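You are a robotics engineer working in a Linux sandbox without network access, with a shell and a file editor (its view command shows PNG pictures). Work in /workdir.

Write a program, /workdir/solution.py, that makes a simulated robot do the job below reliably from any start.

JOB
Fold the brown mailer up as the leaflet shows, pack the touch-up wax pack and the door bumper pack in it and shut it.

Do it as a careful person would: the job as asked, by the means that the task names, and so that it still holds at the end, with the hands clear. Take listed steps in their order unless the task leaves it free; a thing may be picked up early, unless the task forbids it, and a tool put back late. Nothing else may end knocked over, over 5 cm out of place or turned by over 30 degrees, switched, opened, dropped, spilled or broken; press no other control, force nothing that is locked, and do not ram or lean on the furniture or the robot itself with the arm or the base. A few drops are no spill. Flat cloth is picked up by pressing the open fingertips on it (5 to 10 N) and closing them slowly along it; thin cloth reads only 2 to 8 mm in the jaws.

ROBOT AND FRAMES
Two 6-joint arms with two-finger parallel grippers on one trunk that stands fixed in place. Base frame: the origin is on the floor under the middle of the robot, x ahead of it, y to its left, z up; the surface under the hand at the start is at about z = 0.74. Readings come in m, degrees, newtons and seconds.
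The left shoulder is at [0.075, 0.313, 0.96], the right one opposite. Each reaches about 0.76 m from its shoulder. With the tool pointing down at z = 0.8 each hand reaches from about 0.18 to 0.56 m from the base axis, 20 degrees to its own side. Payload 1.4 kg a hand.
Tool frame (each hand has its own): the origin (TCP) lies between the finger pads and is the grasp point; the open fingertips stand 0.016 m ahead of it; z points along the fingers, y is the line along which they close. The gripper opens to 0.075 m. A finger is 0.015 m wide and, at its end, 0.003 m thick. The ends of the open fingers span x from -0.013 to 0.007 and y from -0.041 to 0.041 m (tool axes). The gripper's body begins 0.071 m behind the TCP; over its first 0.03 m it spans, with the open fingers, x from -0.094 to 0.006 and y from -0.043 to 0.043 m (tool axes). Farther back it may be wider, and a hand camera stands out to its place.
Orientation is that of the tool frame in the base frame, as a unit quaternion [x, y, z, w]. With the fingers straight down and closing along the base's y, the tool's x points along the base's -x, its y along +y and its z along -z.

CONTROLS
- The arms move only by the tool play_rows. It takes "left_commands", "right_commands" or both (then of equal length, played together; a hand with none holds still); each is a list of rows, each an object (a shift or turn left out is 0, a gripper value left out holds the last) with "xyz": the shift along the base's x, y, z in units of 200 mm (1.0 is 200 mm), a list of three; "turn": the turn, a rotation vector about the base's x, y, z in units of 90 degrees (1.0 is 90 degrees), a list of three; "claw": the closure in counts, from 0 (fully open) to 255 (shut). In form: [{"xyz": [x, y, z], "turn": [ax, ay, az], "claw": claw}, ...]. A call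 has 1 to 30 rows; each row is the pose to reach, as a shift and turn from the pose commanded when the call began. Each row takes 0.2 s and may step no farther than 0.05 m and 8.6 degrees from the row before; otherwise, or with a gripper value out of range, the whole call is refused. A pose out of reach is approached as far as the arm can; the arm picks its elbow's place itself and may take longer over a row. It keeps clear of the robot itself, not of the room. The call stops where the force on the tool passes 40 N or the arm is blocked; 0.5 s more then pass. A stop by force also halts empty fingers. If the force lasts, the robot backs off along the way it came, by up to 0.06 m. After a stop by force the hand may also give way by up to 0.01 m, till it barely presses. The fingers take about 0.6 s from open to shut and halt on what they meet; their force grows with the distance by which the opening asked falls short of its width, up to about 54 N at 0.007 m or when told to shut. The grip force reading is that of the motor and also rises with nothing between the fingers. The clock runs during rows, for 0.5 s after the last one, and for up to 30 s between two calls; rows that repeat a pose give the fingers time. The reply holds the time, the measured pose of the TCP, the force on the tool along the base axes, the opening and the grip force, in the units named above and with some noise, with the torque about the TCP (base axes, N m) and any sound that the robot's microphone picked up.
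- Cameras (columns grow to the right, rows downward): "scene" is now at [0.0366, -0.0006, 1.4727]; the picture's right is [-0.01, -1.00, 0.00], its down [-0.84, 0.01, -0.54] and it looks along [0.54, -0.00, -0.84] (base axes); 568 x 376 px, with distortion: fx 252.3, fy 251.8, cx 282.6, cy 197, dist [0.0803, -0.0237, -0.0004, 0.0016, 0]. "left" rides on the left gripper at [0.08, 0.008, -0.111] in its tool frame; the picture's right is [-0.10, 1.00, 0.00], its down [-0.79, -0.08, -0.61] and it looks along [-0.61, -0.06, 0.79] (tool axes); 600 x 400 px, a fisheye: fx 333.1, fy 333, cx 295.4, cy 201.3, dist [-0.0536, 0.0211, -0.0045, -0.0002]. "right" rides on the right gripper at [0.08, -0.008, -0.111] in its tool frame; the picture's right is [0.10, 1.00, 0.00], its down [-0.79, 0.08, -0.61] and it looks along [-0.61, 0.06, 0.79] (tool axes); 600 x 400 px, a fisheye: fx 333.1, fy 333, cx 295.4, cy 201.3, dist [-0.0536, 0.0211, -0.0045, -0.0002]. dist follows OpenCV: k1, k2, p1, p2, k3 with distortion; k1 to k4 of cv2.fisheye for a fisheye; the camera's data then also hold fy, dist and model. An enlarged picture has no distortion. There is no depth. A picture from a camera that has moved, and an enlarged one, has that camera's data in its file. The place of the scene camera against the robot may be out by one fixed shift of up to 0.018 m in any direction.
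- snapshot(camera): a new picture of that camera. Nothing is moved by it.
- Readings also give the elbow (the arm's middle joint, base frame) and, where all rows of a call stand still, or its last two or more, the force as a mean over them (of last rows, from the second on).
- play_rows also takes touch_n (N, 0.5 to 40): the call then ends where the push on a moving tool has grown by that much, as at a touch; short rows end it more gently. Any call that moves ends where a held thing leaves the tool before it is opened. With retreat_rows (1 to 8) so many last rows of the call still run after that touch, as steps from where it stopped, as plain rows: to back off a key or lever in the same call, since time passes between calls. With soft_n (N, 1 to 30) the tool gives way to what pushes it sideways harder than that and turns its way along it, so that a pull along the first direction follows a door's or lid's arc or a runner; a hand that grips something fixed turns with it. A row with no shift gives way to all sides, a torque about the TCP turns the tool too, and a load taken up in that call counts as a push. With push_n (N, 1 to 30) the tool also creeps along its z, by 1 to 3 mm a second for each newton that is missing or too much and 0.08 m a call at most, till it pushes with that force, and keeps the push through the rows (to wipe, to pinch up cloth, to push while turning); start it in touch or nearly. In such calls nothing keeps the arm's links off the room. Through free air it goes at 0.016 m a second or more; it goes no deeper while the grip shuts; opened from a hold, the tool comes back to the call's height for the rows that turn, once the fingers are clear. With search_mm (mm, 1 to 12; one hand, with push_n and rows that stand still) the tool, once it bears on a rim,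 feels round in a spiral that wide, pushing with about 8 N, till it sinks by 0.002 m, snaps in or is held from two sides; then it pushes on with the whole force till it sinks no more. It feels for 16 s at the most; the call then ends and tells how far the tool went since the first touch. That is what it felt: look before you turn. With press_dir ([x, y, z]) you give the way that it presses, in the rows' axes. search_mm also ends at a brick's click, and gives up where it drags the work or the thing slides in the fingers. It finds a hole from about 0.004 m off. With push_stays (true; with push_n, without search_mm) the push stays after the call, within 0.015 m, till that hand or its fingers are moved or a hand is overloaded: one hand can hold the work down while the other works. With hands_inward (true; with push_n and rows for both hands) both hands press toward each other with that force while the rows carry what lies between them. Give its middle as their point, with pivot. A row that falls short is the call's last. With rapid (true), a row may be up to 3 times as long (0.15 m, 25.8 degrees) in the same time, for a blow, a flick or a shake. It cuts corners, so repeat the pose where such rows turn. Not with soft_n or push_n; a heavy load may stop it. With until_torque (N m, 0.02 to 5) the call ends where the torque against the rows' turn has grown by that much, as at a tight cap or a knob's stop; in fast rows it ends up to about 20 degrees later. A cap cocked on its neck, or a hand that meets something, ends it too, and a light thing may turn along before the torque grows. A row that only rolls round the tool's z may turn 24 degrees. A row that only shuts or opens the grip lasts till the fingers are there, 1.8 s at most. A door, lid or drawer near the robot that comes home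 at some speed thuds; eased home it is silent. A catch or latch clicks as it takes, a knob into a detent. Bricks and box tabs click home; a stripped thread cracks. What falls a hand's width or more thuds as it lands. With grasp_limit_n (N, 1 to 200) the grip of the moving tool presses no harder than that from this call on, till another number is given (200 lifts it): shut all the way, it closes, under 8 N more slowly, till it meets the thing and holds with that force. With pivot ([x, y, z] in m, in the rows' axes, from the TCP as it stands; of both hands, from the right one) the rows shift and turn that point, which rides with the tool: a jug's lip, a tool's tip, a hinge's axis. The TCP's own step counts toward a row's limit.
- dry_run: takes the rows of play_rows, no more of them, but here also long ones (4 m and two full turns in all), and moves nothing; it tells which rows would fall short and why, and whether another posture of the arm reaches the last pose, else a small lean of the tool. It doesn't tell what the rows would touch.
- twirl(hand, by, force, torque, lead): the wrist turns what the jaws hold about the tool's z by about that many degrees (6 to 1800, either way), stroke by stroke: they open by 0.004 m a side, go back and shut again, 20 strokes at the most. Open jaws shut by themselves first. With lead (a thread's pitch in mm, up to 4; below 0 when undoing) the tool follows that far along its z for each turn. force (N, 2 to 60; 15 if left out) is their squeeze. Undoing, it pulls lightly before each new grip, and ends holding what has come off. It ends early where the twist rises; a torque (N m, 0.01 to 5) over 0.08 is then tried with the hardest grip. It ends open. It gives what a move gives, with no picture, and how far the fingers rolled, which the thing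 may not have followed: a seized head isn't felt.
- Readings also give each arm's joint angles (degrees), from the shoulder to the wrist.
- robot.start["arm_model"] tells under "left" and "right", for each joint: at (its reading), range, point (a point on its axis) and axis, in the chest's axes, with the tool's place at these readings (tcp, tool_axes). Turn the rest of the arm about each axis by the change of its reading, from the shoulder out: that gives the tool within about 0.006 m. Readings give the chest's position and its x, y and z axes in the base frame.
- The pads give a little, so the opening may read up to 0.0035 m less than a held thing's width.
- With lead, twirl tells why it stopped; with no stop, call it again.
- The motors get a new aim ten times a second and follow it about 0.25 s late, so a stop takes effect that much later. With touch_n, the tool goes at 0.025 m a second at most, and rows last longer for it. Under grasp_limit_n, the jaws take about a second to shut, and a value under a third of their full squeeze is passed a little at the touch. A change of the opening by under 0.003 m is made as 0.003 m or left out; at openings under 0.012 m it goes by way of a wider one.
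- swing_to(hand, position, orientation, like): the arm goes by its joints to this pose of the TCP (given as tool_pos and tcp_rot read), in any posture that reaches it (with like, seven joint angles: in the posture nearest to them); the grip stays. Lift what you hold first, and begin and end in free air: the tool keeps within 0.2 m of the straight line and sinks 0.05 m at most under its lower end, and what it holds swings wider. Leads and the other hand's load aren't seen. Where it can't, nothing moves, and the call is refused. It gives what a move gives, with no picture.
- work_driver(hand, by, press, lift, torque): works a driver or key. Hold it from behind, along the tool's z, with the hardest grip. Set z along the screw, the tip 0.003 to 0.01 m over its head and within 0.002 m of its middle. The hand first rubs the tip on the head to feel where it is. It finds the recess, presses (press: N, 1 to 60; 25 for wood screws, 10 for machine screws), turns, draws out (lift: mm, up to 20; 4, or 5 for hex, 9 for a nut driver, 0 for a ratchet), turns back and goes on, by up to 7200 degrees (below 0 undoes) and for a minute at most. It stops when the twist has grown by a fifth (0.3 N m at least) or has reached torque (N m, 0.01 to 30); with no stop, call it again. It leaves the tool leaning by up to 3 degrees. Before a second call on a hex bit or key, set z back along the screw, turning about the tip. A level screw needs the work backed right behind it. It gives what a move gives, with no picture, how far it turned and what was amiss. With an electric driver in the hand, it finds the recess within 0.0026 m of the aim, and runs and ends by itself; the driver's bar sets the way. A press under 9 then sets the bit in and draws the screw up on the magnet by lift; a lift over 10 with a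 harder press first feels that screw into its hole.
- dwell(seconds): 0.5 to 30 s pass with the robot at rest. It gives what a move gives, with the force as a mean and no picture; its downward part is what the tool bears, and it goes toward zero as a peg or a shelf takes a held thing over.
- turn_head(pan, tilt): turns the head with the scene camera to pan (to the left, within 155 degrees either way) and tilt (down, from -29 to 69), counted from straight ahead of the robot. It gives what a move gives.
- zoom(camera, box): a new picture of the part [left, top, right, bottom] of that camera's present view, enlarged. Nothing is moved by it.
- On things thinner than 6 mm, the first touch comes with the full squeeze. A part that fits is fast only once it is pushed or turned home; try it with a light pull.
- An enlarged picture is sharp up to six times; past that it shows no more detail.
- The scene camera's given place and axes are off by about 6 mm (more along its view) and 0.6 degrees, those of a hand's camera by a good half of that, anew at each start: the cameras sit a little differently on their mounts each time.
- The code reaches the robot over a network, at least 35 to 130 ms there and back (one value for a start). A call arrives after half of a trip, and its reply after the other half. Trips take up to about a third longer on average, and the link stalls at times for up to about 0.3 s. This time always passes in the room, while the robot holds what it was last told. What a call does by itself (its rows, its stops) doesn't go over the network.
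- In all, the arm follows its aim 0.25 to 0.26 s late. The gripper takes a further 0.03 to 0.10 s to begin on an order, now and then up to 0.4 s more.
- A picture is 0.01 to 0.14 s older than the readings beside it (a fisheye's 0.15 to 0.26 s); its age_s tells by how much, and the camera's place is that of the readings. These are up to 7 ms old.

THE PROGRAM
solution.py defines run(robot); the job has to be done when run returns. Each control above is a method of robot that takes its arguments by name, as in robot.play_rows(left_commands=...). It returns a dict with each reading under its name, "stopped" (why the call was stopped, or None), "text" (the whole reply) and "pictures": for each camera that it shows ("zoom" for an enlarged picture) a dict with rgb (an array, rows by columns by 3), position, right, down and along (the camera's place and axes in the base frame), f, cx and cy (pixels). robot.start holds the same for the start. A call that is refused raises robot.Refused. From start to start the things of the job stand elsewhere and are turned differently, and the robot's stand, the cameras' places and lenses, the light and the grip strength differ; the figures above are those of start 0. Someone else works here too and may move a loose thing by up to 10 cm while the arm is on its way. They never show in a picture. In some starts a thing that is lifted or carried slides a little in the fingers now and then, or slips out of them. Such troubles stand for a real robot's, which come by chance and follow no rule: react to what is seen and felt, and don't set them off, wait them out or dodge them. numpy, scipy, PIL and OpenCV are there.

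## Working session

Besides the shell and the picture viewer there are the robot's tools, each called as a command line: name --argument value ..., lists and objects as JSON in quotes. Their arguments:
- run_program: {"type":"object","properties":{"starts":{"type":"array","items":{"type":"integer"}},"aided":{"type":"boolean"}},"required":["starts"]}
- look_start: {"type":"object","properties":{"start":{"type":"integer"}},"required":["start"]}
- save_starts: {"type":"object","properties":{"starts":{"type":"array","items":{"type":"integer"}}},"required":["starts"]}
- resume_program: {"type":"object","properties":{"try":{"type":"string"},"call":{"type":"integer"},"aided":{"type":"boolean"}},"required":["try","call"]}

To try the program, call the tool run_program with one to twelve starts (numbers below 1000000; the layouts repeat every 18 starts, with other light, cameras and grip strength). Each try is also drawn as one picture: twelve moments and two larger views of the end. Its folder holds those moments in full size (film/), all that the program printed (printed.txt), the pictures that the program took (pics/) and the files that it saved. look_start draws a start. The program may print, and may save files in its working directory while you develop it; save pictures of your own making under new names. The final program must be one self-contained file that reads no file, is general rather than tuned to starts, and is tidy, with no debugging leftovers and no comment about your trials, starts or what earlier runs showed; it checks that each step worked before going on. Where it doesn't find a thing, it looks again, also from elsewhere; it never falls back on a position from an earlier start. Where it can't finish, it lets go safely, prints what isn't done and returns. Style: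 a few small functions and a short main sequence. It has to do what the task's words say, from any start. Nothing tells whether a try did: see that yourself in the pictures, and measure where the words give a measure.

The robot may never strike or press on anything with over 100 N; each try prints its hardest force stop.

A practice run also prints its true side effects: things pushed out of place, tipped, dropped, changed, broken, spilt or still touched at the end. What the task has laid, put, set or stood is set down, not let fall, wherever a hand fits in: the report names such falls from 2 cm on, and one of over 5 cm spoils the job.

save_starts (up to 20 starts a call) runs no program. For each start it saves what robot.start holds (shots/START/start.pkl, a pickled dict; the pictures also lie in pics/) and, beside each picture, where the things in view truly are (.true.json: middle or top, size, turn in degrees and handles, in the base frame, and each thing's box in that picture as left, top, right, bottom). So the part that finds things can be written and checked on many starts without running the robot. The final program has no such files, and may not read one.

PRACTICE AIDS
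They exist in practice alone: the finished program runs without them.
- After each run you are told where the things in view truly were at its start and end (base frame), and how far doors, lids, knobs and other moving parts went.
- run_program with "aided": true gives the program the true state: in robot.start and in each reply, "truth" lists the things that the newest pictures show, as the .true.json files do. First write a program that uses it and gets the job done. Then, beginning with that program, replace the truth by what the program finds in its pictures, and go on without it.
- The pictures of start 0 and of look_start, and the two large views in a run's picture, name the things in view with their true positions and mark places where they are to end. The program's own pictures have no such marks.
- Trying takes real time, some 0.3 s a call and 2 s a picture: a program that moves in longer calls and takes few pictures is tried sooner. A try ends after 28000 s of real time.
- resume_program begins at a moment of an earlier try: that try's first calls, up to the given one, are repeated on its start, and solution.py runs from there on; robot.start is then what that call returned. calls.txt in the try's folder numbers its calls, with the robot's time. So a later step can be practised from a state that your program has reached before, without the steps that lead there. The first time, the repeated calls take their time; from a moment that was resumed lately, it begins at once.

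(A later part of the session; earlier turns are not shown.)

```bash
cd /workdir && cat src/a_model.py src/b_sight.py
```

```text
"""Folds a flat mailer into a box, packs it and shuts it.

Lengths are in mm, angles in degrees and forces in N. The mailer's own frame has its origin on the table under
the middle of the box floor, u toward the lid, v to the left and h upward.
"""
import re
from collections import namedtuple
from contextlib import suppress

import cv2
import numpy as np
from scipy.ndimage import gaussian_filter1d, maximum_filter1d
from scipy.spatial.transform import Rotation

TABLE = 740.0
CARD = 2.8
SIDES = {"left": 1, "right": -1}
UP = np.array([0, 0, 1.0])


class Trouble(Exception):
    """A step could not be done."""


def unit(vectors):
    vectors = np.asarray(vectors, float)
    return vectors / (np.linalg.norm(vectors, axis=-1, keepdims=True) + 1e-12)


def spin(*vector):
    """The rotation matrix of a rotation vector."""
    return cv2.Rodrigues(np.radians(np.array(vector, float)))[0]


def turn_between(before, after):
    return Rotation.from_matrix(after @ before.T).as_rotvec(degrees=True)


def sin(angle):
    return np.sin(np.radians(angle))


def cos(angle):
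    return np.cos(np.radians(angle))


# ---------------------------------------------------------------- the mailer's shape

Panel = namedtuple("Panel", "parent hinge outward outline")
Marks = namedtuple("Marks", "points halves normals kinds")
EDGE, CREASE, SLOT, FLUTES, FOLD, HIDDEN = range(6)


def blank_panels():
    """The panels of the flat blank, each creased onto its parent."""
    def strip(near, far, half):
        return [(near, -half), (far, -half), (far, half), (near, half)]

    def panel(parent, hinge, outward, outline):
        return Panel(parent, np.array([*hinge, 0.0]), np.array([*outward, 0.0]), np.array(outline, float))

    tuck = [(228.6, 77.3), (263.2, 77.3), (274.2, 74.4), (282.3, 66.3), (285.2, 55.3)]
    ear = np.array([(59.7, 90.2), (59.7, 138.3), (63.7, 142.3), (101.3, 142.3), (115.8, 117.8), (117.3, 90.2)])
    wing = [(122, 82.3), (123.3, 90.8), (129, 102.6), (144.9, 119.5), (167.5, 135.7), (203.5, 135.7), (222, 82.3)]
    panels = {
        "floor": panel(None, (0, 0), (1, 0), strip(-56.6, 56.6, 93.2)),
        "front wall": panel("floor", (-56.6, 0), (-1, 0), strip(-119, -56.6, 90.2)),
        "back wall": panel("floor", (56.6, 0), (1, 0), strip(56.6, 119.3, 90.2)),
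        "lid": panel("back wall", (119.3, 0), (1, 0), strip(119.3, 228.6, 82.3)),
        "tuck flap": panel("lid", (228.6, 0), (1, 0), tuck + [(u, -v) for u, v in tuck[::-1]]),
    }
    for side, sign in SIDES.items():
        for name, parent, outline in (
                ("front ear", "front wall", ear * (-1, 1)),
                ("back ear", "back wall", ear),
                ("lid wing", "lid", wing),
                ("outer wall", "floor", [(-57.8, 93.2), (-57.8, 156.4), (57.8, 156.4), (57.8, 93.2)]),
                ("wall top", f"{side} outer wall", [(-53.8, 156.4), (-53.5, 163.2), (53.5, 163.2), (53.8, 156.4)]),
                ("inner wall", f"{side} wall top", [(-53.5, 163.2), (-50.8, 223.8), (50.8, 223.8), (53.5, 163.2)])):
            outline = np.array(outline) * (1, sign)
            panels[f"{side} {name}"] = panel(parent, (0, outline[0, 1]), (0, sign), outline)
    return panels


PANELS = blank_panels()


def crease_at(name, point):
    """The panel whose crease runs through this point of a panel's outline, if any."""
    for other, (parent, hinge, outward, outline) in PANELS.items():
        if parent and name in (other, parent) and abs((point - hinge[:2]) @ outward[:2]) < 0.1:
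            ends = outline[abs((outline - hinge[:2]) @ outward[:2]) < 0.1] @ outward[[1, 0]]
            if ends.min() <= point @ outward[[1, 0]] <= ends.max():
                return other
    return None


def blank_marks():
    """Short straight pieces of the cut edges, creases and slots, and the panel that each lies on."""
    lines = [("floor", np.array((18, 86.7)) * (u, v), np.array((41, 86.7)) * (u, v), SLOT)
             for u in (1, -1) for v in (1, -1)]
    for name, panel in PANELS.items():
        lines += [(name, a, b, EDGE) for a, b in zip(panel.outline, np.roll(panel.outline, -1, 0))]
    rows = []
    for name, a, b, kind in lines:
        length = np.linalg.norm(b - a)
        count = int(np.ceil(length / 20))
        normal = unit(b - a)[::-1] * (1, -1)
        normal *= np.sign(normal @ (a - PANELS[name].outline.mean(0)))
        for point in a + np.outer(np.arange(count) + 0.5, b - a) / count:
            crease = crease_at(name, point)
            tab = abs(point[1]) > 223 and 12 < abs(point[0]) < 38
            notch = point[0] < -118 and abs(point[1]) < 14
            if crease in (None, name) and not tab and not notch and length > 4:
                rows.append(([*PANELS].index(name), [*point, 0], [*(b - a) / count / 2, 0], [*normal, 0], CREASE if crease else kind))
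    owners, *columns = map(np.array, zip(*rows))
    return owners, Marks(*columns)


OWNERS, MARKS = blank_marks()


def panel_frames(shape):
    """Axes and origin of each panel for a shape: the mailer's x, y and yaw and the angles of its creases."""
    frames = {"floor": (spin(0, 0, shape["yaw"]), np.array([shape["x"], shape["y"], TABLE + CARD / 2]))}
    for name, (parent, hinge, outward, _) in PANELS.items():
        if parent:
            axes, origin = frames[parent]
            folded = axes @ spin(*np.array([outward[1], -outward[0], 0]) * shape[name])
            frames[name] = folded, origin + (axes - folded) @ hinge
    return frames


def hidden_points(frames, points, eye):
    """Which of the points lie behind a panel, seen from the eye."""
    hidden = np.zeros(len(points), bool)
    for name, (axes, origin) in frames.items():
        local, seer, corners = (points - origin) @ axes, (eye - origin) @ axes, PANELS[name].outline
        crossing = local + (seer - local) * local[:, 2:] / (local[:, 2:] - seer[2])
        sides, rays = np.roll(corners, -1, 0) - corners, crossing[:, None, :2] - corners
        turns = sides[:, 0] * rays[..., 1] - sides[:, 1] * rays[..., 0]
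        hidden |= (local[:, 2] * np.sign(seer[2]) < -CARD) & ((turns > 0).all(1) | (turns < 0).all(1))
    return hidden


def placed_marks(shape, eye, kinds=None):
    """The marks in the base frame, and what kind of line each one is for the eye, unless that is given."""
    frames = panel_frames(shape)
    axes, origins = (np.array(column)[OWNERS] for column in zip(*frames.values()))
    points, halves, normals = (np.einsum("nij,nj->ni", axes, column) for column in MARKS[:3])
    points, faces = points + origins, axes[:, :, 2]
    if kinds is None:
        inside = {name: (eye - origin) @ turn[:, 2] > 0 for name, (turn, origin) in frames.items()}
        folds = np.array([CREASE if shape[name] < 25 or inside[name] and inside[panel.parent] else FOLD
                          for name, panel in PANELS.items()])
        head_on = (MARKS.kinds == EDGE) & ((unit(eye - points) * normals).sum(1) > 0.65)
        kinds = np.select([hidden_points(frames, points, eye), MARKS.kinds == CREASE, head_on], [HIDDEN, folds[OWNERS], FLUTES], MARKS.kinds)
    facing = np.select([kinds == FLUTES, kinds == FOLD], [0, -1], np.sign(((eye - points) * faces).sum(1)))
    return Marks(points + (faces * facing[:, None] + 0.7 * normals * (kinds == FOLD)[:, None]) * CARD / 2, halves, normals, kinds)


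# ---------------------------------------------------------------- pictures

Camera = namedtuple("Camera", "origin axes")
WORTH = np.array([0.6, 1, 3, 1.5, 0.6, 0])


def shifted(camera, change, pivot):
    """The camera shifted by change[:3] and turned by change[3:] about the pivot."""
    turn = spin(*change[3:])
    return Camera(pivot + turn @ (camera.origin - pivot) + change[:3], turn @ camera.axes)


class View:
    """A picture with its lens and the camera's place."""

    def __init__(self, picture):
        self.picture = picture
        self.camera = Camera(np.array(picture["position"]) * 1e3,
                             np.array([picture["right"], picture["down"], picture["along"]]).T)
        self.colours = cv2.GaussianBlur(np.log(picture["rgb"].astype(np.float32) + 8), (0, 0), 0.7)
        self.masks = np.zeros_like(self.colours[..., :2])

    def project(self, points, camera=None):
        camera, lens = camera or self.camera, self.picture
        x, y, z = np.moveaxis((points - camera.origin) @ camera.axes, -1, 0)
        k = lens.get("dist", np.zeros(5))
        if lens.get("model") == "fisheye":
            radius = np.hypot(x, y) + 1e-9
            angle = np.minimum(np.arctan2(radius, z), 1.4)
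            gain = angle * np.polyval([k[3], k[2], k[1], k[0], 1], angle ** 2) / radius
            x, y = x * gain, y * gain
        else:
            x, y = x / z, y / z
            square = x * x + y * y
            gain = np.polyval([k[4], k[1], k[0], 1], square) + 2 * (k[2] * y + k[3] * x)
            x, y = x * gain + k[3] * square, y * gain + k[2] * square
        return np.stack([lens["f"] * x + lens["cx"], lens.get("fy", lens["f"]) * y + lens["cy"]], -1)

    def sample(self, pixels, image=None):
        image = self.colours if image is None else image
        grid = pixels.reshape(-1, pixels.shape[-2], 2).astype(np.float32)
        values = cv2.remap(image, grid, None, cv2.INTER_LINEAR, borderMode=cv2.BORDER_REPLICATE)
        return values.reshape(pixels.shape[:-1] + image.shape[2:])

    def shows(self, pixels, margin=3):
        return ((pixels > margin) & (pixels < np.array(self.colours.shape[1::-1]) - 1 - margin)).all(-1)

    def mask_strangers(self, card_pixels):
        """Marks what is not brown: near something dark and grey (an arm), and grey at all."""
        soft = cv2.blur(self.colours, (3, 3))
        warmth, light = soft[..., 0] - soft[..., 2], soft[..., 1]
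        card_warmth, card_light = self.sample(card_pixels[None], np.dstack([warmth, light]))[0].T
        brown = np.percentile(card_warmth, 70)
        grey = cv2.morphologyEx(np.uint8(warmth < 0.45 * brown), cv2.MORPH_OPEN, np.ones((9, 9)))
        dark = cv2.dilate(grey & (light < np.median(card_light[card_warmth >= brown])), np.ones((7, 7)))
        self.masks = np.dstack([dark, grey]).astype(np.float32)


def cross_sections(view, marks, camera, reach):
    """For each mark: its pixel, its normal there, px per mm along that, and a strip of pixels across it."""
    points, halves, normals, _ = marks
    middle, start, end, beside = view.project(np.array([points, points - halves, points + halves, points + normals]), camera)
    along = 0.42 * (end - start)
    across = unit(along)[:, ::-1] * (1, -1)
    scale = (across * (beside - middle)).sum(1)
    across *= np.where(scale < 0, -1, 1)[:, None]
    strips = (middle[:, None, None] + along[:, None, None] * np.linspace(-1, 1, 10)[:, None, None]
              + across[:, None, None] * np.arange(-reach, reach + 1)[:, None])
    return middle, across, abs(scale), strips


def card_evidence(view, marks, camera, reach):
    """How clearly each mark of the card shows at each offset across it, and how clearly it could."""
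    middle, across, scale, strips = cross_sections(view, marks, camera, reach + 10)
    samples, kinds = view.sample(strips), marks.kinds
    colours, (dark, grey) = samples.mean(1), np.moveaxis(view.sample(strips, view.masks).mean(1), -1, 0)
    slope = gaussian_filter1d(colours, 0.8, axis=1, order=1)
    strength = np.hypot(slope.mean(-1), 1.5 * (slope[..., 0] - slope[..., 2])) / 0.04 * np.roll(grey < 0.3, 4, 1)
    ripple = gaussian_filter1d(np.diff(samples[..., 0], axis=1).std(1), 1, axis=1) / 0.12
    strength[kinds == FOLD] /= 1 + 4 * ripple[kinds == FOLD] ** 2
    light, apart = colours[kinds == FLUTES].mean(-1), round(1 + view.picture["f"] / 280)
    groove = np.minimum(np.roll(light, apart, 1), np.roll(light, -apart, 1)) - light
    strength[kinds == FLUTES] = np.maximum(groove, 0) / 0.35 + 0.7 * ripple[kinds == FLUTES]
    width = np.clip(np.where(kinds == SLOT, 2.4, 1.7) * scale, 1, 5)
    for size in 1, 1.4, 2, 2.8, 4, 5.6:
        lines = np.isin(kinds, (CREASE, SLOT)) & (abs(np.log(width / size)) <= 0.18)
        valley = gaussian_filter1d(colours[lines].mean(-1), size, axis=1, order=2, truncate=5) * size ** 2
        strength[lines] = np.maximum(valley, 0) / np.where(kinds == SLOT, 0.3, 0.025)[lines, None] * (grey[lines] < 0.9)
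    length = np.linalg.norm(strips[:, 0, 0] - strips[:, -1, 0], axis=1)
    weight = np.minimum(1, length / 12) * np.clip(scale / 0.4, kinds >= FLUTES, 1) * WORTH[kinds]
    weight = weight[:, None] * view.shows(strips).all(1) * (dark < 0.05)
    return middle, across, (strength ** 2 / (1 + strength ** 2) * weight)[:, 10:-10], weight[:, reach + 10]


def finger_evidence(view, marks, camera, reach):
    """How clearly the picture brightens outward across each mark of a finger's outline."""
    middle, across, _, strips = cross_sections(view, marks, camera, reach)
    slope = gaussian_filter1d(np.exp(view.sample(strips)[..., 0]).mean(1), 0.8, axis=1, order=1).clip(0) / 10
    return middle, across, slope / np.sqrt(1 + slope ** 2), np.ones(len(slope))


def nearest_peaks(evidence, tolerance):
    """The offset and weight of each row's best peak, favouring those within the tolerance of the middle."""
    reach = evidence.shape[1] // 2
    before, here, after = evidence[:, :-2], evidence[:, 1:-1], evidence[:, 2:]
    offsets = np.arange(1 - reach, reach)
    weights = here * (here >= before) * (here > after) * np.exp(-0.5 * (offsets / tolerance) ** 2)
    exact = offsets + np.clip((after - before) / (2 * (2 * here - before - after) + 1e-6), -0.5, 0.5)
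    best = np.arange(len(here)), weights.argmax(1)
    return exact[best], weights[best]


def sensitivity(view, model, values, middle, across):
    """How far each mark moves across itself for a unit of each of the model's values."""
    moved = [model(values + step) for step in np.eye(len(values)) * 0.01]
    return np.array([((view.project(marks.points, camera) - middle) * across).sum(1) for marks, camera in moved]).T / 0.01


def search(view, model, values, spread, reach, evidence_of=card_evidence):
    """Roughly the values, within the spread, with which model(values) = (marks, camera) meets the picture."""
    middle, across, evidence, _ = evidence_of(view, *model(values), reach)
    near = view.shows(middle, -40)
    slopes = sensitivity(view, model, values, middle, across)[near]
    evidence = (evidence - cv2.blur(evidence, (31, 1)))[near]
    random = np.random.default_rng(0)
    guesses = random.normal(size=(15000, len(values))) * spread
    for blur in 6, 5, 4, 3, 2.5, 2:
        offsets = np.clip(np.rint(guesses @ slopes.T).astype(int) + reach, 0, 2 * reach)
        scores = gaussian_filter1d(evidence, blur, axis=1)[np.arange(len(evidence)), offsets].sum(1)
        scores -= 0.15 * ((guesses / spread) ** 2).sum(1)
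        best = guesses[np.argsort(-scores)[:100]]
        guesses = np.vstack([best, np.repeat(best, 30, 0) + random.normal(size=(3000, len(values))) * spread * blur / 20])
    return values + best[0]


Fit = namedtuple("Fit", "values information support")


def refine(view, model, values, spread, evidence_of=card_evidence, tolerances=(5, 4, 3, 2, 2, 2), expected=None):
    """The exact values near the given ones, and how well each mark then shows."""
    prior, start = np.diag(1 / np.asarray(spread, float) ** 2), values if expected is None else expected
    for tolerance in tolerances:
        middle, across, evidence, _ = evidence_of(view, *model(values), int(2.5 * tolerance) + 1)
        offsets, weights = nearest_peaks(evidence, tolerance)
        slopes, step = sensitivity(view, model, values, middle, across), np.zeros(len(values))
        for _ in range(4):
            trust = weights / ((tolerance / 2) ** 2 + (offsets - slopes @ step) ** 2)
            information = slopes.T @ (slopes * trust[:, None]) + prior
            step = np.linalg.solve(information, slopes.T @ (trust * offsets) - prior @ (values - start))
        values = values + step
    return Fit(values, information, weights * np.exp(-offsets ** 2 / 2))
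```

```bash
cd /workdir && cat src/c_arm.py src/d_calib.py
```

```text
# ---------------------------------------------------------------- arms

Goal = namedtuple("Goal", "tip axes force jaws", defaults=(np.zeros(3), None))
JOINTS = [0, 1, 3, 4, 5, 6]
TIP = 16.0
OPEN = 75.0
DOWN = spin(0, 180, 0)
STIFFNESS = np.radians([80, 80, 80, 10, 10, 10])
FRICTION = np.array([0.27, 0.65, 0.53, 0.42, 0.42, 0.38])
MOST_GIVE = 17.5
FLEX = np.array([0.12, 0.12, 0.15, 0.3, 0.5, 0.5])


class Arm:
    """An arm's joints: what they read, how far that is off, and what to command so that the fingertips arrive."""

    def __init__(self, side, start):
        model, chest = start["arm_model"][side], np.array(start["chest axes"]).T
        self.side, self.sign = side, SIDES[side]
        self.home, self.limits = np.array(model["at"])[JOINTS], np.array(model["range"])[JOINTS]
        self.pivots = (np.array(model["point"])[JOINTS] @ chest.T + start["chest position"]) * 1e3
        self.shafts = unit(np.array(model["axis"])[JOINTS] @ chest.T)
        self.axes = Rotation.from_matrix(chest @ np.array(model["tool_axes"]).T).as_matrix()
        self.tip = (chest @ model["tcp"] + start["chest position"]) * 1e3 + TIP * self.axes[:, 2]
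        self.offsets, self.joints, self.jaws = np.zeros(6), self.home, OPEN
        self.read(start)
        self.restart()

    def read(self, reply):
        self.read_axes = Rotation.from_quat(reply[f"{self.side}_tcp_rot"]).as_matrix()
        self.read_tip = np.array(reply[f"{self.side}_tool_pos"]) * 1e3 + TIP * self.read_axes[:, 2]
        self.joints = self.solve(self.read_tip, self.read_axes, np.array(reply[f"{self.side}_joint angles"])[JOINTS])
        self.width, self.squeeze = reply[f"{self.side}_grip_width"] * 1e3, reply[f"{self.side}_gripper_force"]

    def restart(self):
        """Takes the place where the arm stands as the one that it was sent to."""
        self.command, self.aim, self.drift = Goal(self.read_tip, self.read_axes), self.joints, np.zeros(6)
        self.goal = Goal(*self.true_pose())

    def chain(self, joints):
        """Fingertip, tool axes, and each joint's pivot and shaft."""
        turn, shift, pivots, shafts = np.eye(3), np.zeros(3), [], []
        for pivot, shaft, angle in zip(self.pivots, self.shafts, joints - self.home):
            pivots.append(turn @ pivot + shift)
            shafts.append(turn @ shaft)
            turn = turn @ spin(*shaft * angle)
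            shift = pivots[-1] - turn @ pivot
        return turn @ self.tip + shift, turn @ self.axes, np.array(pivots), np.array(shafts)

    def solve(self, tip, axes, joints):
        for _ in range(60):
            at, turned, pivots, shafts = self.chain(joints)
            miss = np.r_[tip - at, 4 * turn_between(turned, axes)]
            if np.linalg.norm(miss) < 0.02:
                break
            slopes = np.vstack([np.radians(np.cross(shafts, at - pivots)).T, 4 * shafts.T])
            step = np.linalg.solve(slopes.T @ slopes + 0.01 * np.eye(6), slopes.T @ miss)
            joints = joints + step * min(1, 15 / abs(step).max())
            joints[2] = max(joints[2], 28)
        return joints

    def reaches(self, tip, axes):
        """Whether the arm gets there with a bent elbow and no joint at its stop."""
        joints = self.solve(tip, axes, self.home)
        inside = (joints > self.limits[:, 0] + 8) & (joints < self.limits[:, 1] - 8)
        return inside.all() and joints[2] > 48 and np.linalg.norm(self.chain(joints)[0] - tip) < 1

    def torques(self, joints, force):
        """The joint torques (N m) that carry the arm's weight, and those that push the fingertip with a force."""
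        tip, axes, pivots, shafts = self.chain(joints)
        centres = [pivots[0], *(pivots[1:4] + pivots[2:5]) / 2, pivots[5], tip + axes @ (-30, 0, -116)]
        weights = np.array([0, 9.8, 9.8, 3.9, 3.9, 7.8])
        moments = [weights[k:] @ (centres[k:] - pivots[k]) for k in range(6)]
        return ((shafts * np.cross(moments, (0, 0, 1))).sum(1) / 1e3,
                (shafts * np.cross(tip - pivots, force)).sum(1) / 1e3)

    def bend(self, joints):
        """By how much the true joint angles exceed those that are read."""
        return self.offsets - FLEX * self.torques(joints, np.zeros(3))[0]

    def true_pose(self, joints=None):
        joints = self.joints if joints is None else joints
        return self.chain(joints + self.bend(joints))[:2]

    def lead(self, goal):
        """The pose to command for a goal: ahead of it by the joints' friction and by the give under the force."""
        bend = self.bend(self.aim)
        aim = self.solve(goal.tip, goal.axes, self.aim + bend) - bend
        self.drift = np.clip(self.drift + (aim - self.aim) / 0.1, -1, 1)
        self.aim, self.goal = aim, goal
        give = self.torques(aim, goal.force)[1] / STIFFNESS
        give *= MOST_GIVE / max(MOST_GIVE, np.linalg.norm(give @ self.chain(aim)[3]))
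        return Goal(*self.chain(aim + self.drift * FRICTION + give)[:2], jaws=goal.jaws)

    def rows(self, commands):
        """The rows of one call that leads through the commanded poses."""
        (tip, axes, *_), self.command = self.command, commands[-1]
        rows = []
        for command in commands:
            shift = command.tip - tip - TIP * (command.axes - axes)[:, 2]
            rows.append({"xyz": (shift / 200).tolist(), "turn": (turn_between(axes, command.axes) / 90).tolist()})
            if command.jaws is not None:
                rows[-1]["claw"], self.jaws = int(round(255 * (1 - command.jaws / OPEN))), command.jaws
        return rows


def between(start, end, count):
    """Evenly spaced goals after start, up to end."""
    turn = turn_between(start.axes, end.axes)
    opening = end.jaws if start.jaws is None else start.jaws
    return [Goal(start.tip + part * (end.tip - start.tip), spin(*part * turn) @ start.axes,
                 start.force + part * (end.force - start.force),
                 None if end.jaws is None else opening + part * (end.jaws - opening))
            for part in np.arange(1, count + 1) / count]


def in_step(routes, pace, swing):
    """Goals along the arms' routes, as many for each, at most pace (mm) and swing (degrees) apart."""
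    def rows_needed(start, end):
        way = np.linalg.norm(end.tip - start.tip) + 2 * np.linalg.norm(end.force - start.force)
        return int(np.ceil(max(1, way / pace, np.linalg.norm(turn_between(start.axes, end.axes)) / swing)))
    paths = {arm: [] for arm in routes}
    for leg in range(1, max(map(len, routes.values()))):
        ends = {arm: (route[min(leg, len(route)) - 1], route[min(leg, len(route) - 1)]) for arm, route in routes.items()}
        count = max(rows_needed(*pair) for pair in ends.values())
        for arm, pair in ends.items():
            paths[arm] += between(*pair, count)
    return paths


class Rig:
    """The robot, its two arms and what is known of the mailer."""

    def __init__(self, robot):
        self.robot = robot
        self.arms = self.left, self.right = Arm("left", robot.start), Arm("right", robot.start)
        self.shape, self.clicks = {}, 0

    def call(self, name, **arguments):
        reply = getattr(self.robot, name)(**arguments)
        self.clicks += reply["text"].count("click")
        for arm in self.arms:
            if f"{arm.side}_tool_pos" in reply:
                arm.read(reply)
        return reply

    def move(self, routes, pace=30, **options):
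        """Leads each arm through its goals; arms move together, goal by goal."""
        paths = in_step({arm: [arm.goal, *route] for arm, route in routes.items()}, pace, min(5.5, pace / 2))
        paths = {arm: [*map(arm.lead, path)] for arm, path in paths.items()}
        while any(paths.values()):
            paths = in_step({arm: [arm.command, *path] for arm, path in paths.items()}, 45, 8)
            reply = self.call("play_rows", **{f"{arm.side}_commands": arm.rows(path[:30]) for arm, path in paths.items()}, **options)
            slipped = re.search(r"row (\d+).*left the tool", reply["stopped"] or "")
            if slipped:
                paths = {arm: paths.get(arm, [])[int(slipped[1]) - 1:] or [arm.command] for arm in self.arms}
                for arm in self.arms:
                    arm.command = Goal(arm.read_tip, arm.read_axes)
            elif reply["stopped"] or "out of reach" in reply["text"]:
                for arm in self.arms if reply["stopped"] else routes:
                    arm.restart()
                raise Trouble(f"a move was cut short ({reply['stopped'] or 'out of reach'})")
            else:
                paths = {arm: path[30:] for arm, path in paths.items()}

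    def goal(self, tip, axes, force=(0, 0, 0), jaws=0):
        """A goal given in the mailer's frame."""
        yaw = spin(0, 0, self.shape["yaw"])
        return Goal(yaw @ tip + (self.shape["x"], self.shape["y"], TABLE), yaw @ axes, yaw @ force, jaws)

    def other(self, arm):
        return self.right if arm is self.left else self.left

    def place_of(self, arm):
        """Where an arm's fingertips are in the mailer's frame."""
        tip = arm.true_pose()[0]
        return (tip - (self.shape["x"], self.shape["y"], TABLE)) @ spin(0, 0, self.shape["yaw"])


def posture(arm, lean=0, pitch=0, turn=0, roll=0):
    """Tool axes: the wrist pitched toward the robot, leaned out to its own side and then swung to the front.

    The gripper's bulky side faces away from the robot; a roll of 90 turns it toward the other arm.
    """
    return (spin(0, 0, arm.sign * turn) @ spin(-arm.sign * lean, 0, 0) @ spin(0, -pitch, 0) @ DOWN
            @ spin(0, 0, arm.sign * roll))


# ---------------------------------------------------------------- finding the mailer, and the hands against it

TABLE_CORNER, TABLE_CELL = np.array([60.0, -640.0]), 2.0
FINGER = np.array([(6.5, 23.5, -52), (6.5, 12, -25), (6.5, 5.7, -8), (6.5, 3.8, 6), (6, 2.3, 15), (6, -0.25, 15),
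                   (-5.3, -0.25, 15), (-12.4, -0.25, 8), (-26, -0.25, -11), (-38, -0.25, -31)])


def scene_view(rig, points, margin=25):
    """An enlarged picture around the points, with the scene camera's known error taken out."""
    pixels = rig.overview.project(np.array(points, float))
    middle, size = (pixels.max(0) + pixels.min(0)) / 2, np.ptp(pixels, axis=0) + margin
    whole = np.array(rig.overview.colours.shape[1::-1])
    size = whole * min(1, max(size / whole))
    corner = np.clip(middle - size / 2, 0, whole - size)
    view = View(rig.call("zoom", camera="scene", box=[*map(int, corner), *map(int, corner + size)])["pictures"]["zoom"])
    view.camera = rig.overview.camera
    return view


def top_view(view, height=0):
    """The picture laid out on a level over the table: rows along x, columns along y."""
    cells = np.moveaxis(np.mgrid[:380, :640], 0, -1) * TABLE_CELL + TABLE_CORNER
    pixels = view.project(np.dstack([cells, np.full(cells.shape[:2], TABLE + height)]))
    return view.sample(pixels), view.shows(pixels)


def band_pass(image):
    return cv2.GaussianBlur(image, (0, 0), 1.2) - cv2.GaussianBlur(image, (0, 0), 5)


def rough_blank(view):
    """The shape at which a drawing of the blank, darker than the table and creased, matches the picture."""
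    colours, shown = top_view(view)
    warmth = cv2.blur(colours[..., 0] - colours[..., 2], (3, 3))
    brown = cv2.erode(np.uint8(shown & (warmth > 0.55 * np.median(warmth[shown]))), np.ones((9, 9)))
    image = cv2.copyMakeBorder(np.tanh(band_pass(colours.mean(-1)) / 0.02) * brown, *[160] * 4, cv2.BORDER_CONSTANT)
    guesses = []
    for yaw in range(-180, 180, 3):
        drawing = np.zeros((321, 321), np.float32)
        for panel in PANELS.values():
            corners = np.int32(16 * (160 + panel.outline @ spin(0, 0, yaw)[1::-1, :2].T / TABLE_CELL))
            cv2.fillPoly(drawing, [corners], -1, shift=4)
            cv2.polylines(drawing, [corners], True, -2, shift=4)
        _, score, _, cell = cv2.minMaxLoc(cv2.matchTemplate(image, band_pass(drawing), cv2.TM_CCORR))
        guesses.append((score, *TABLE_CORNER + TABLE_CELL * np.array(cell[::-1]), yaw))
    _, x, y, yaw = max(guesses)
    return {**dict.fromkeys(PANELS, 0), "x": x, "y": y, "yaw": yaw}


def shape_model(view, shape, names):
    kinds = placed_marks(shape, view.camera.origin).kinds

    def model(values):
        return placed_marks({**shape, **dict(zip(names, values))}, view.camera.origin, kinds), view.camera
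    return model, np.array([shape[name] for name in names], float)


def agreement(view, shape):
    """How much better than by chance the lines of a shape show in the picture, and how well they could."""
    middle, across, evidence, weight = card_evidence(view, placed_marks(shape, view.camera.origin), view.camera, 12)
    gaps = (middle[:, None] - middle) * 700 / view.picture["f"]
    crowd = (abs(np.einsum("ijk,ik->ij", gaps, across)) < 2.5) & (np.linalg.norm(gaps, axis=2) < 9) & (abs(across @ across.T) > 0.9)
    share = weight / (crowd @ weight + 1e-6)
    return share @ (nearest_peaks(evidence, 2.5)[1] - 0.5 * evidence.mean(1) - 0.3 * weight), share @ weight


def locked(shape, side):
    return shape[f"{side} inner wall"] > 95


def loose_creases(shape):
    """The creases that may have given a little, and by how much."""
    loose = {name: 2.5 for name in PANELS if 8 < shape[name] and not any(side in name and locked(shape, side) for side in SIDES)}
    loose.update({f"{side} lid wing": 2.5 for side in SIDES if 8 < shape[f"{side} lid wing"] < 80})
    loose.update({name: 0.7 for name in ("front wall", "back wall") if all(locked(shape, side) for side in SIDES)})
    return {**loose, "lid": 1.5} if shape["back wall"] > 8 else loose


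def nearest_shape(view, shape, slip, worked=()):
    """The shape fitted to the picture, for a mailer that may have slipped so far and had these creases worked."""
    spreads = {"x": slip, "y": slip, "yaw": slip / 3, **loose_creases(shape), **dict.fromkeys(worked, 5)}
    names, spread = [*spreads], np.array([*spreads.values()])
    model, expected = shape_model(view, shape, names)
    rough = search(view, model, expected, spread, int(np.clip(3.5 * slip * view.picture["f"] / 700, 30, 110)))
    model, _ = shape_model(view, {**shape, **dict(zip(names, rough))}, names)
    return {**shape, **dict(zip(names, refine(view, model, rough, spread, tolerances=(4, 3, 2, 2), expected=expected).values))}


def fit_shape(view, guesses, slip, worked=()):
    """The best shape near any of the guesses, with each worked crease tried through its whole swing."""
    def best_of(likeliest, *others):
        return max(likeliest, *others, likeliest, key=lambda shape: agreement(view, shape)[0] + 0.5 * (shape is likeliest))
    best = best_of(*(nearest_shape(view, guess, slip, worked) for guess in guesses))
    for name in worked:
        angles = np.arange(-2, 93 if name == "lid" else 112, 2)
        scores = gaussian_filter1d([agreement(view, {**best, name: angle})[0] for angle in angles], 0.7)
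        peaks = angles[(scores == maximum_filter1d(scores, 9)) & (scores >= scores.max() - 2) & (abs(angles - best[name]) > 4)]
        best = best_of(best, *(nearest_shape(view, {**best, name: angle}, 2, worked) for angle in peaks[:4]))
    return best


def park(rig, *arms):
    rig.move({arm: [Goal(np.array([270, arm.sign * 420, 950.0]), DOWN)] for arm in arms or rig.arms})


def shape_view(rig, shapes, margin):
    points = np.vstack([placed_marks(shape, rig.overview.camera.origin).points for shape in shapes])
    return scene_view(rig, points, margin)


def survey(rig, outcomes=({},), worked=(), slip=7):
    """Parks the arms and fits the mailer's shape to a new picture, from the likely changes; if need be all around."""
    def clarity(view, shape):
        rig.agree = getattr(rig, 'agree', []) + [np.divide(*agreement(view, shape))]
        return np.divide(*agreement(view, shape))
    park(rig)
    guesses = [{**rig.shape, **outcome} for outcome in outcomes]
    view = shape_view(rig, guesses, 25 + slip)
    shape = fit_shape(view, guesses, slip, worked)
    if clarity(view, shape) < 0.12:
        view = shape_view(rig, guesses, 90)
        around = [{**guess, "x": guess["x"] + x, "y": guess["y"] + y, "yaw": guess["yaw"] + yaw} for guess in guesses[:2]
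                  for x in range(-100, 101, 50) for y in range(-100, 101, 50) for yaw in (-15, 0, 15) if np.hypot(x, y) < 120]
        place = max((nearest_shape(view, guess, 16) for guess in around), key=lambda shape: agreement(view, shape)[0])
        guesses = [{**guess, **{name: place[name] for name in ("x", "y", "yaw")}} for guess in guesses]
        view = shape_view(rig, guesses, 30)
        shape = fit_shape(view, guesses, 5, worked)
        if clarity(view, shape) < 0.05:
            raise Trouble("the mailer's shape can't be made out")
    rig.shape = shape


def finger_marks():
    """The outline of the open fingers as the hand's camera sees it, in tool axes from the fingertips."""
    rows = []
    for sign in 1, -1:
        outline = (FINGER + (0, OPEN / 2, -TIP)) * (1, sign, 1)
        for a, b in zip(outline, outline[1:]):
            rows += [(a + part * (b - a), (b - a) / 7, sign * unit(np.cross(a - (80, 0, -127), b - a)), EDGE)
                     for part in (0.2, 0.5, 0.8)]
    return Marks(*map(np.array, zip(*rows)))


def find_mount(arm, views):
    """Where a hand's camera truly sits, in tool axes from the fingertips, by the fingers in its pictures."""
    mean = View({**views[-1].picture, "rgb": np.mean([view.picture["rgb"] for view in views], 0)})
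    told = Camera((mean.camera.origin - arm.read_tip) @ arm.read_axes, arm.read_axes.T @ mean.camera.axes)
    marks, spread = finger_marks(), np.repeat([3.5, 0.35], 3)

    def model(change):
        return marks, shifted(told, change, told.origin)
    rough = search(mean, model, np.zeros(6), spread, 40, finger_evidence)
    return model(refine(mean, model, rough, spread, finger_evidence, (3, 2, 2, 1.5)).values)[1]


def sighting(rig, arm, joints, view, mount, wide):
    """What a hand's picture tells: its pose error, how sure that is, and how the unknowns would explain it."""
    tip, axes, pivots, shafts = arm.chain(joints + arm.bend(joints))
    camera = Camera(tip + axes @ mount.origin, axes @ mount.axes)
    marks = placed_marks(rig.shape, camera.origin, MARKS.kinds)
    pixels = view.project(marks.points, camera)
    view.mask_strangers(pixels[view.shows(pixels)])

    def model(change):
        return marks, shifted(camera, change, tip)
    change = np.zeros(6)
    for spread, reach in [((9, 3.2), 80), ((3, 1.2), 30)] if wide else []:
        change = search(view, model, change, np.repeat(spread, 3), reach)
    fit = refine(view, model, change, np.repeat([8, 4], 3), tolerances=(4, 3, 2, 2))
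    sureness = np.linalg.inv(2 * np.linalg.inv(fit.information) + np.diag(np.repeat([0.4, 0.08], 3) ** 2))
    slopes, first = np.zeros((6, 21)), 3 + 9 * rig.arms.index(arm)
    slopes[:2, :2] = -np.eye(2)
    slopes[:, 2] = [*np.radians([tip[1] - rig.shape["y"], rig.shape["x"] - tip[0]]), 0, 0, 0, -1]
    slopes[:, first:first + 6] = np.hstack([np.radians(np.cross(shafts, tip - pivots)), shafts]).T
    slopes[3:, first + 6:first + 9] = axes
    return fit.values, sureness, slopes


def fit_hands(rig, shots, mounts):
    """Fits the mailer's place, the joints' offsets and the cameras' tilts to the pictures; the share that agree."""
    prior = np.diag(1 / np.array([12, 12, 1.5] + 2 * [1.5, 2.5, 2.5, 3, 2, 3, 0.3, 0.3, 0.3]) ** 2)
    total = np.zeros(21)
    for wide in True, False, False:
        errors, sureness, slopes = map(np.array, zip(*(sighting(rig, *shot, mounts[shot[0]], wide) for shot in shots)))
        trust = np.ones(len(shots))
        for scale in 400, 200, 100, 50, 30, 30, 30:
            weighted = np.einsum("n,nij,nik->njk", trust, slopes, sureness)
            step = np.linalg.solve(prior + (weighted @ slopes).sum(0), np.einsum("njk,nk", weighted, errors) - prior @ total)
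            misses = errors - slopes @ step
            trust = 1 / (1 + (np.einsum("ni,nij,nj->n", misses, sureness, misses) / scale) ** 2)
        total += step
        rig.shape.update({name: rig.shape[name] + change for name, change in zip(("x", "y", "yaw"), step)})
        for arm, change in zip(rig.arms, step[3:].reshape(2, 9)):
            arm.offsets = arm.offsets + change[:6]
            mounts[arm] = shifted(mounts[arm], np.r_[0, 0, 0, change[6:]], np.zeros(3))
    return trust


def take_shots(rig, arm):
    """Pictures of the blank from the postures in which the hand will work."""
    shots = []
    for x, y, height, lean, pitch, turn in ((380, 150, 110, 10, 0, 0), (430, 170, 80, 45, 0, 0), (340, 200, 90, 40, 0, 20),
                                            (340, 90, 80, 20, 0, 30), (330, 20, 100, 0, 10, 30), (410, 0, 80, 25, 0, 0),
                                            (440, 80, 120, 45, 15, 10), (370, 110, 75, 0, 20, -10),
                                            (400, 130, 90, 0, 40, -90), (310, 50, 80, -15, 25, -90)):
        tip = np.array([x, arm.sign * y, TABLE + height])
        rig.move({arm: [Goal(tip, posture(arm, lean, pitch, turn), jaws=OPEN)]})
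        shots.append((arm, arm.joints, View(rig.call("snapshot", camera=arm.side)["pictures"][arm.side])))
    return shots, find_mount(arm, [view for _, _, view in shots])


def find_blank(rig, tilt):
    """Finds the flat blank with the head at a tilt; returns the picture."""
    rig.call("turn_head", pan=0, tilt=tilt)
    rig.overview = View(rig.call("snapshot", camera="scene")["pictures"]["scene"])
    guess = rough_blank(scene_view(rig, [(x, y, TABLE) for x in (150, 740) for y in (-330, 330)], 0))
    view = shape_view(rig, [guess], 25)
    view.mask_strangers(view.project(placed_marks(guess, view.camera.origin).points))
    rig.shape = nearest_shape(view, guess, 6)
    return view


def fit_scene_camera(rig, view):
    """Corrects the scene camera's place so that it sees the blank where the hands do."""
    marks, pivot = placed_marks(rig.shape, view.camera.origin), np.array([rig.shape["x"], rig.shape["y"], TABLE])

    def model(change):
        return marks, shifted(view.camera, change, pivot)
    spread = np.array([15, 15, 15, 0.8, 0.8, 1.5])
    rig.overview.camera = model(refine(view, model, search(view, model, np.zeros(6), spread, 60), spread).values)[1]


def calibrate(rig):
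    """Finds the blank, and by it the errors of the arms and cameras; again if it was moved meanwhile."""
    park(rig)
    for tilt in 62, 66, 58:
        view, shots, mounts = find_blank(rig, tilt), [], {}
        for arm in rig.arms:
            arm.offsets = np.zeros(6)
            more, mounts[arm] = take_shots(rig, arm)
            shots += more
            park(rig, arm)
        trust = fit_hands(rig, shots, mounts)
        fit_scene_camera(rig, view)
        for arm in rig.arms:
            arm.goal, arm.mount = Goal(*arm.true_pose(arm.aim)), mounts[arm]
        before = rig.shape
        with suppress(Trouble):
            survey(rig)
            log('trust', np.sort(trust)[:8], 'moved', [rig.shape[k] - before[k] for k in ('x', 'y', 'yaw')], 'offs', rig.left.offsets, '|', rig.right.offsets)
            if np.median(trust) > 0.5 and max(abs(rig.shape[name] - before[name]) for name in ("x", "y", "yaw")) < 3:
                return
    raise Trouble("the flat mailer is not to be made out")
```

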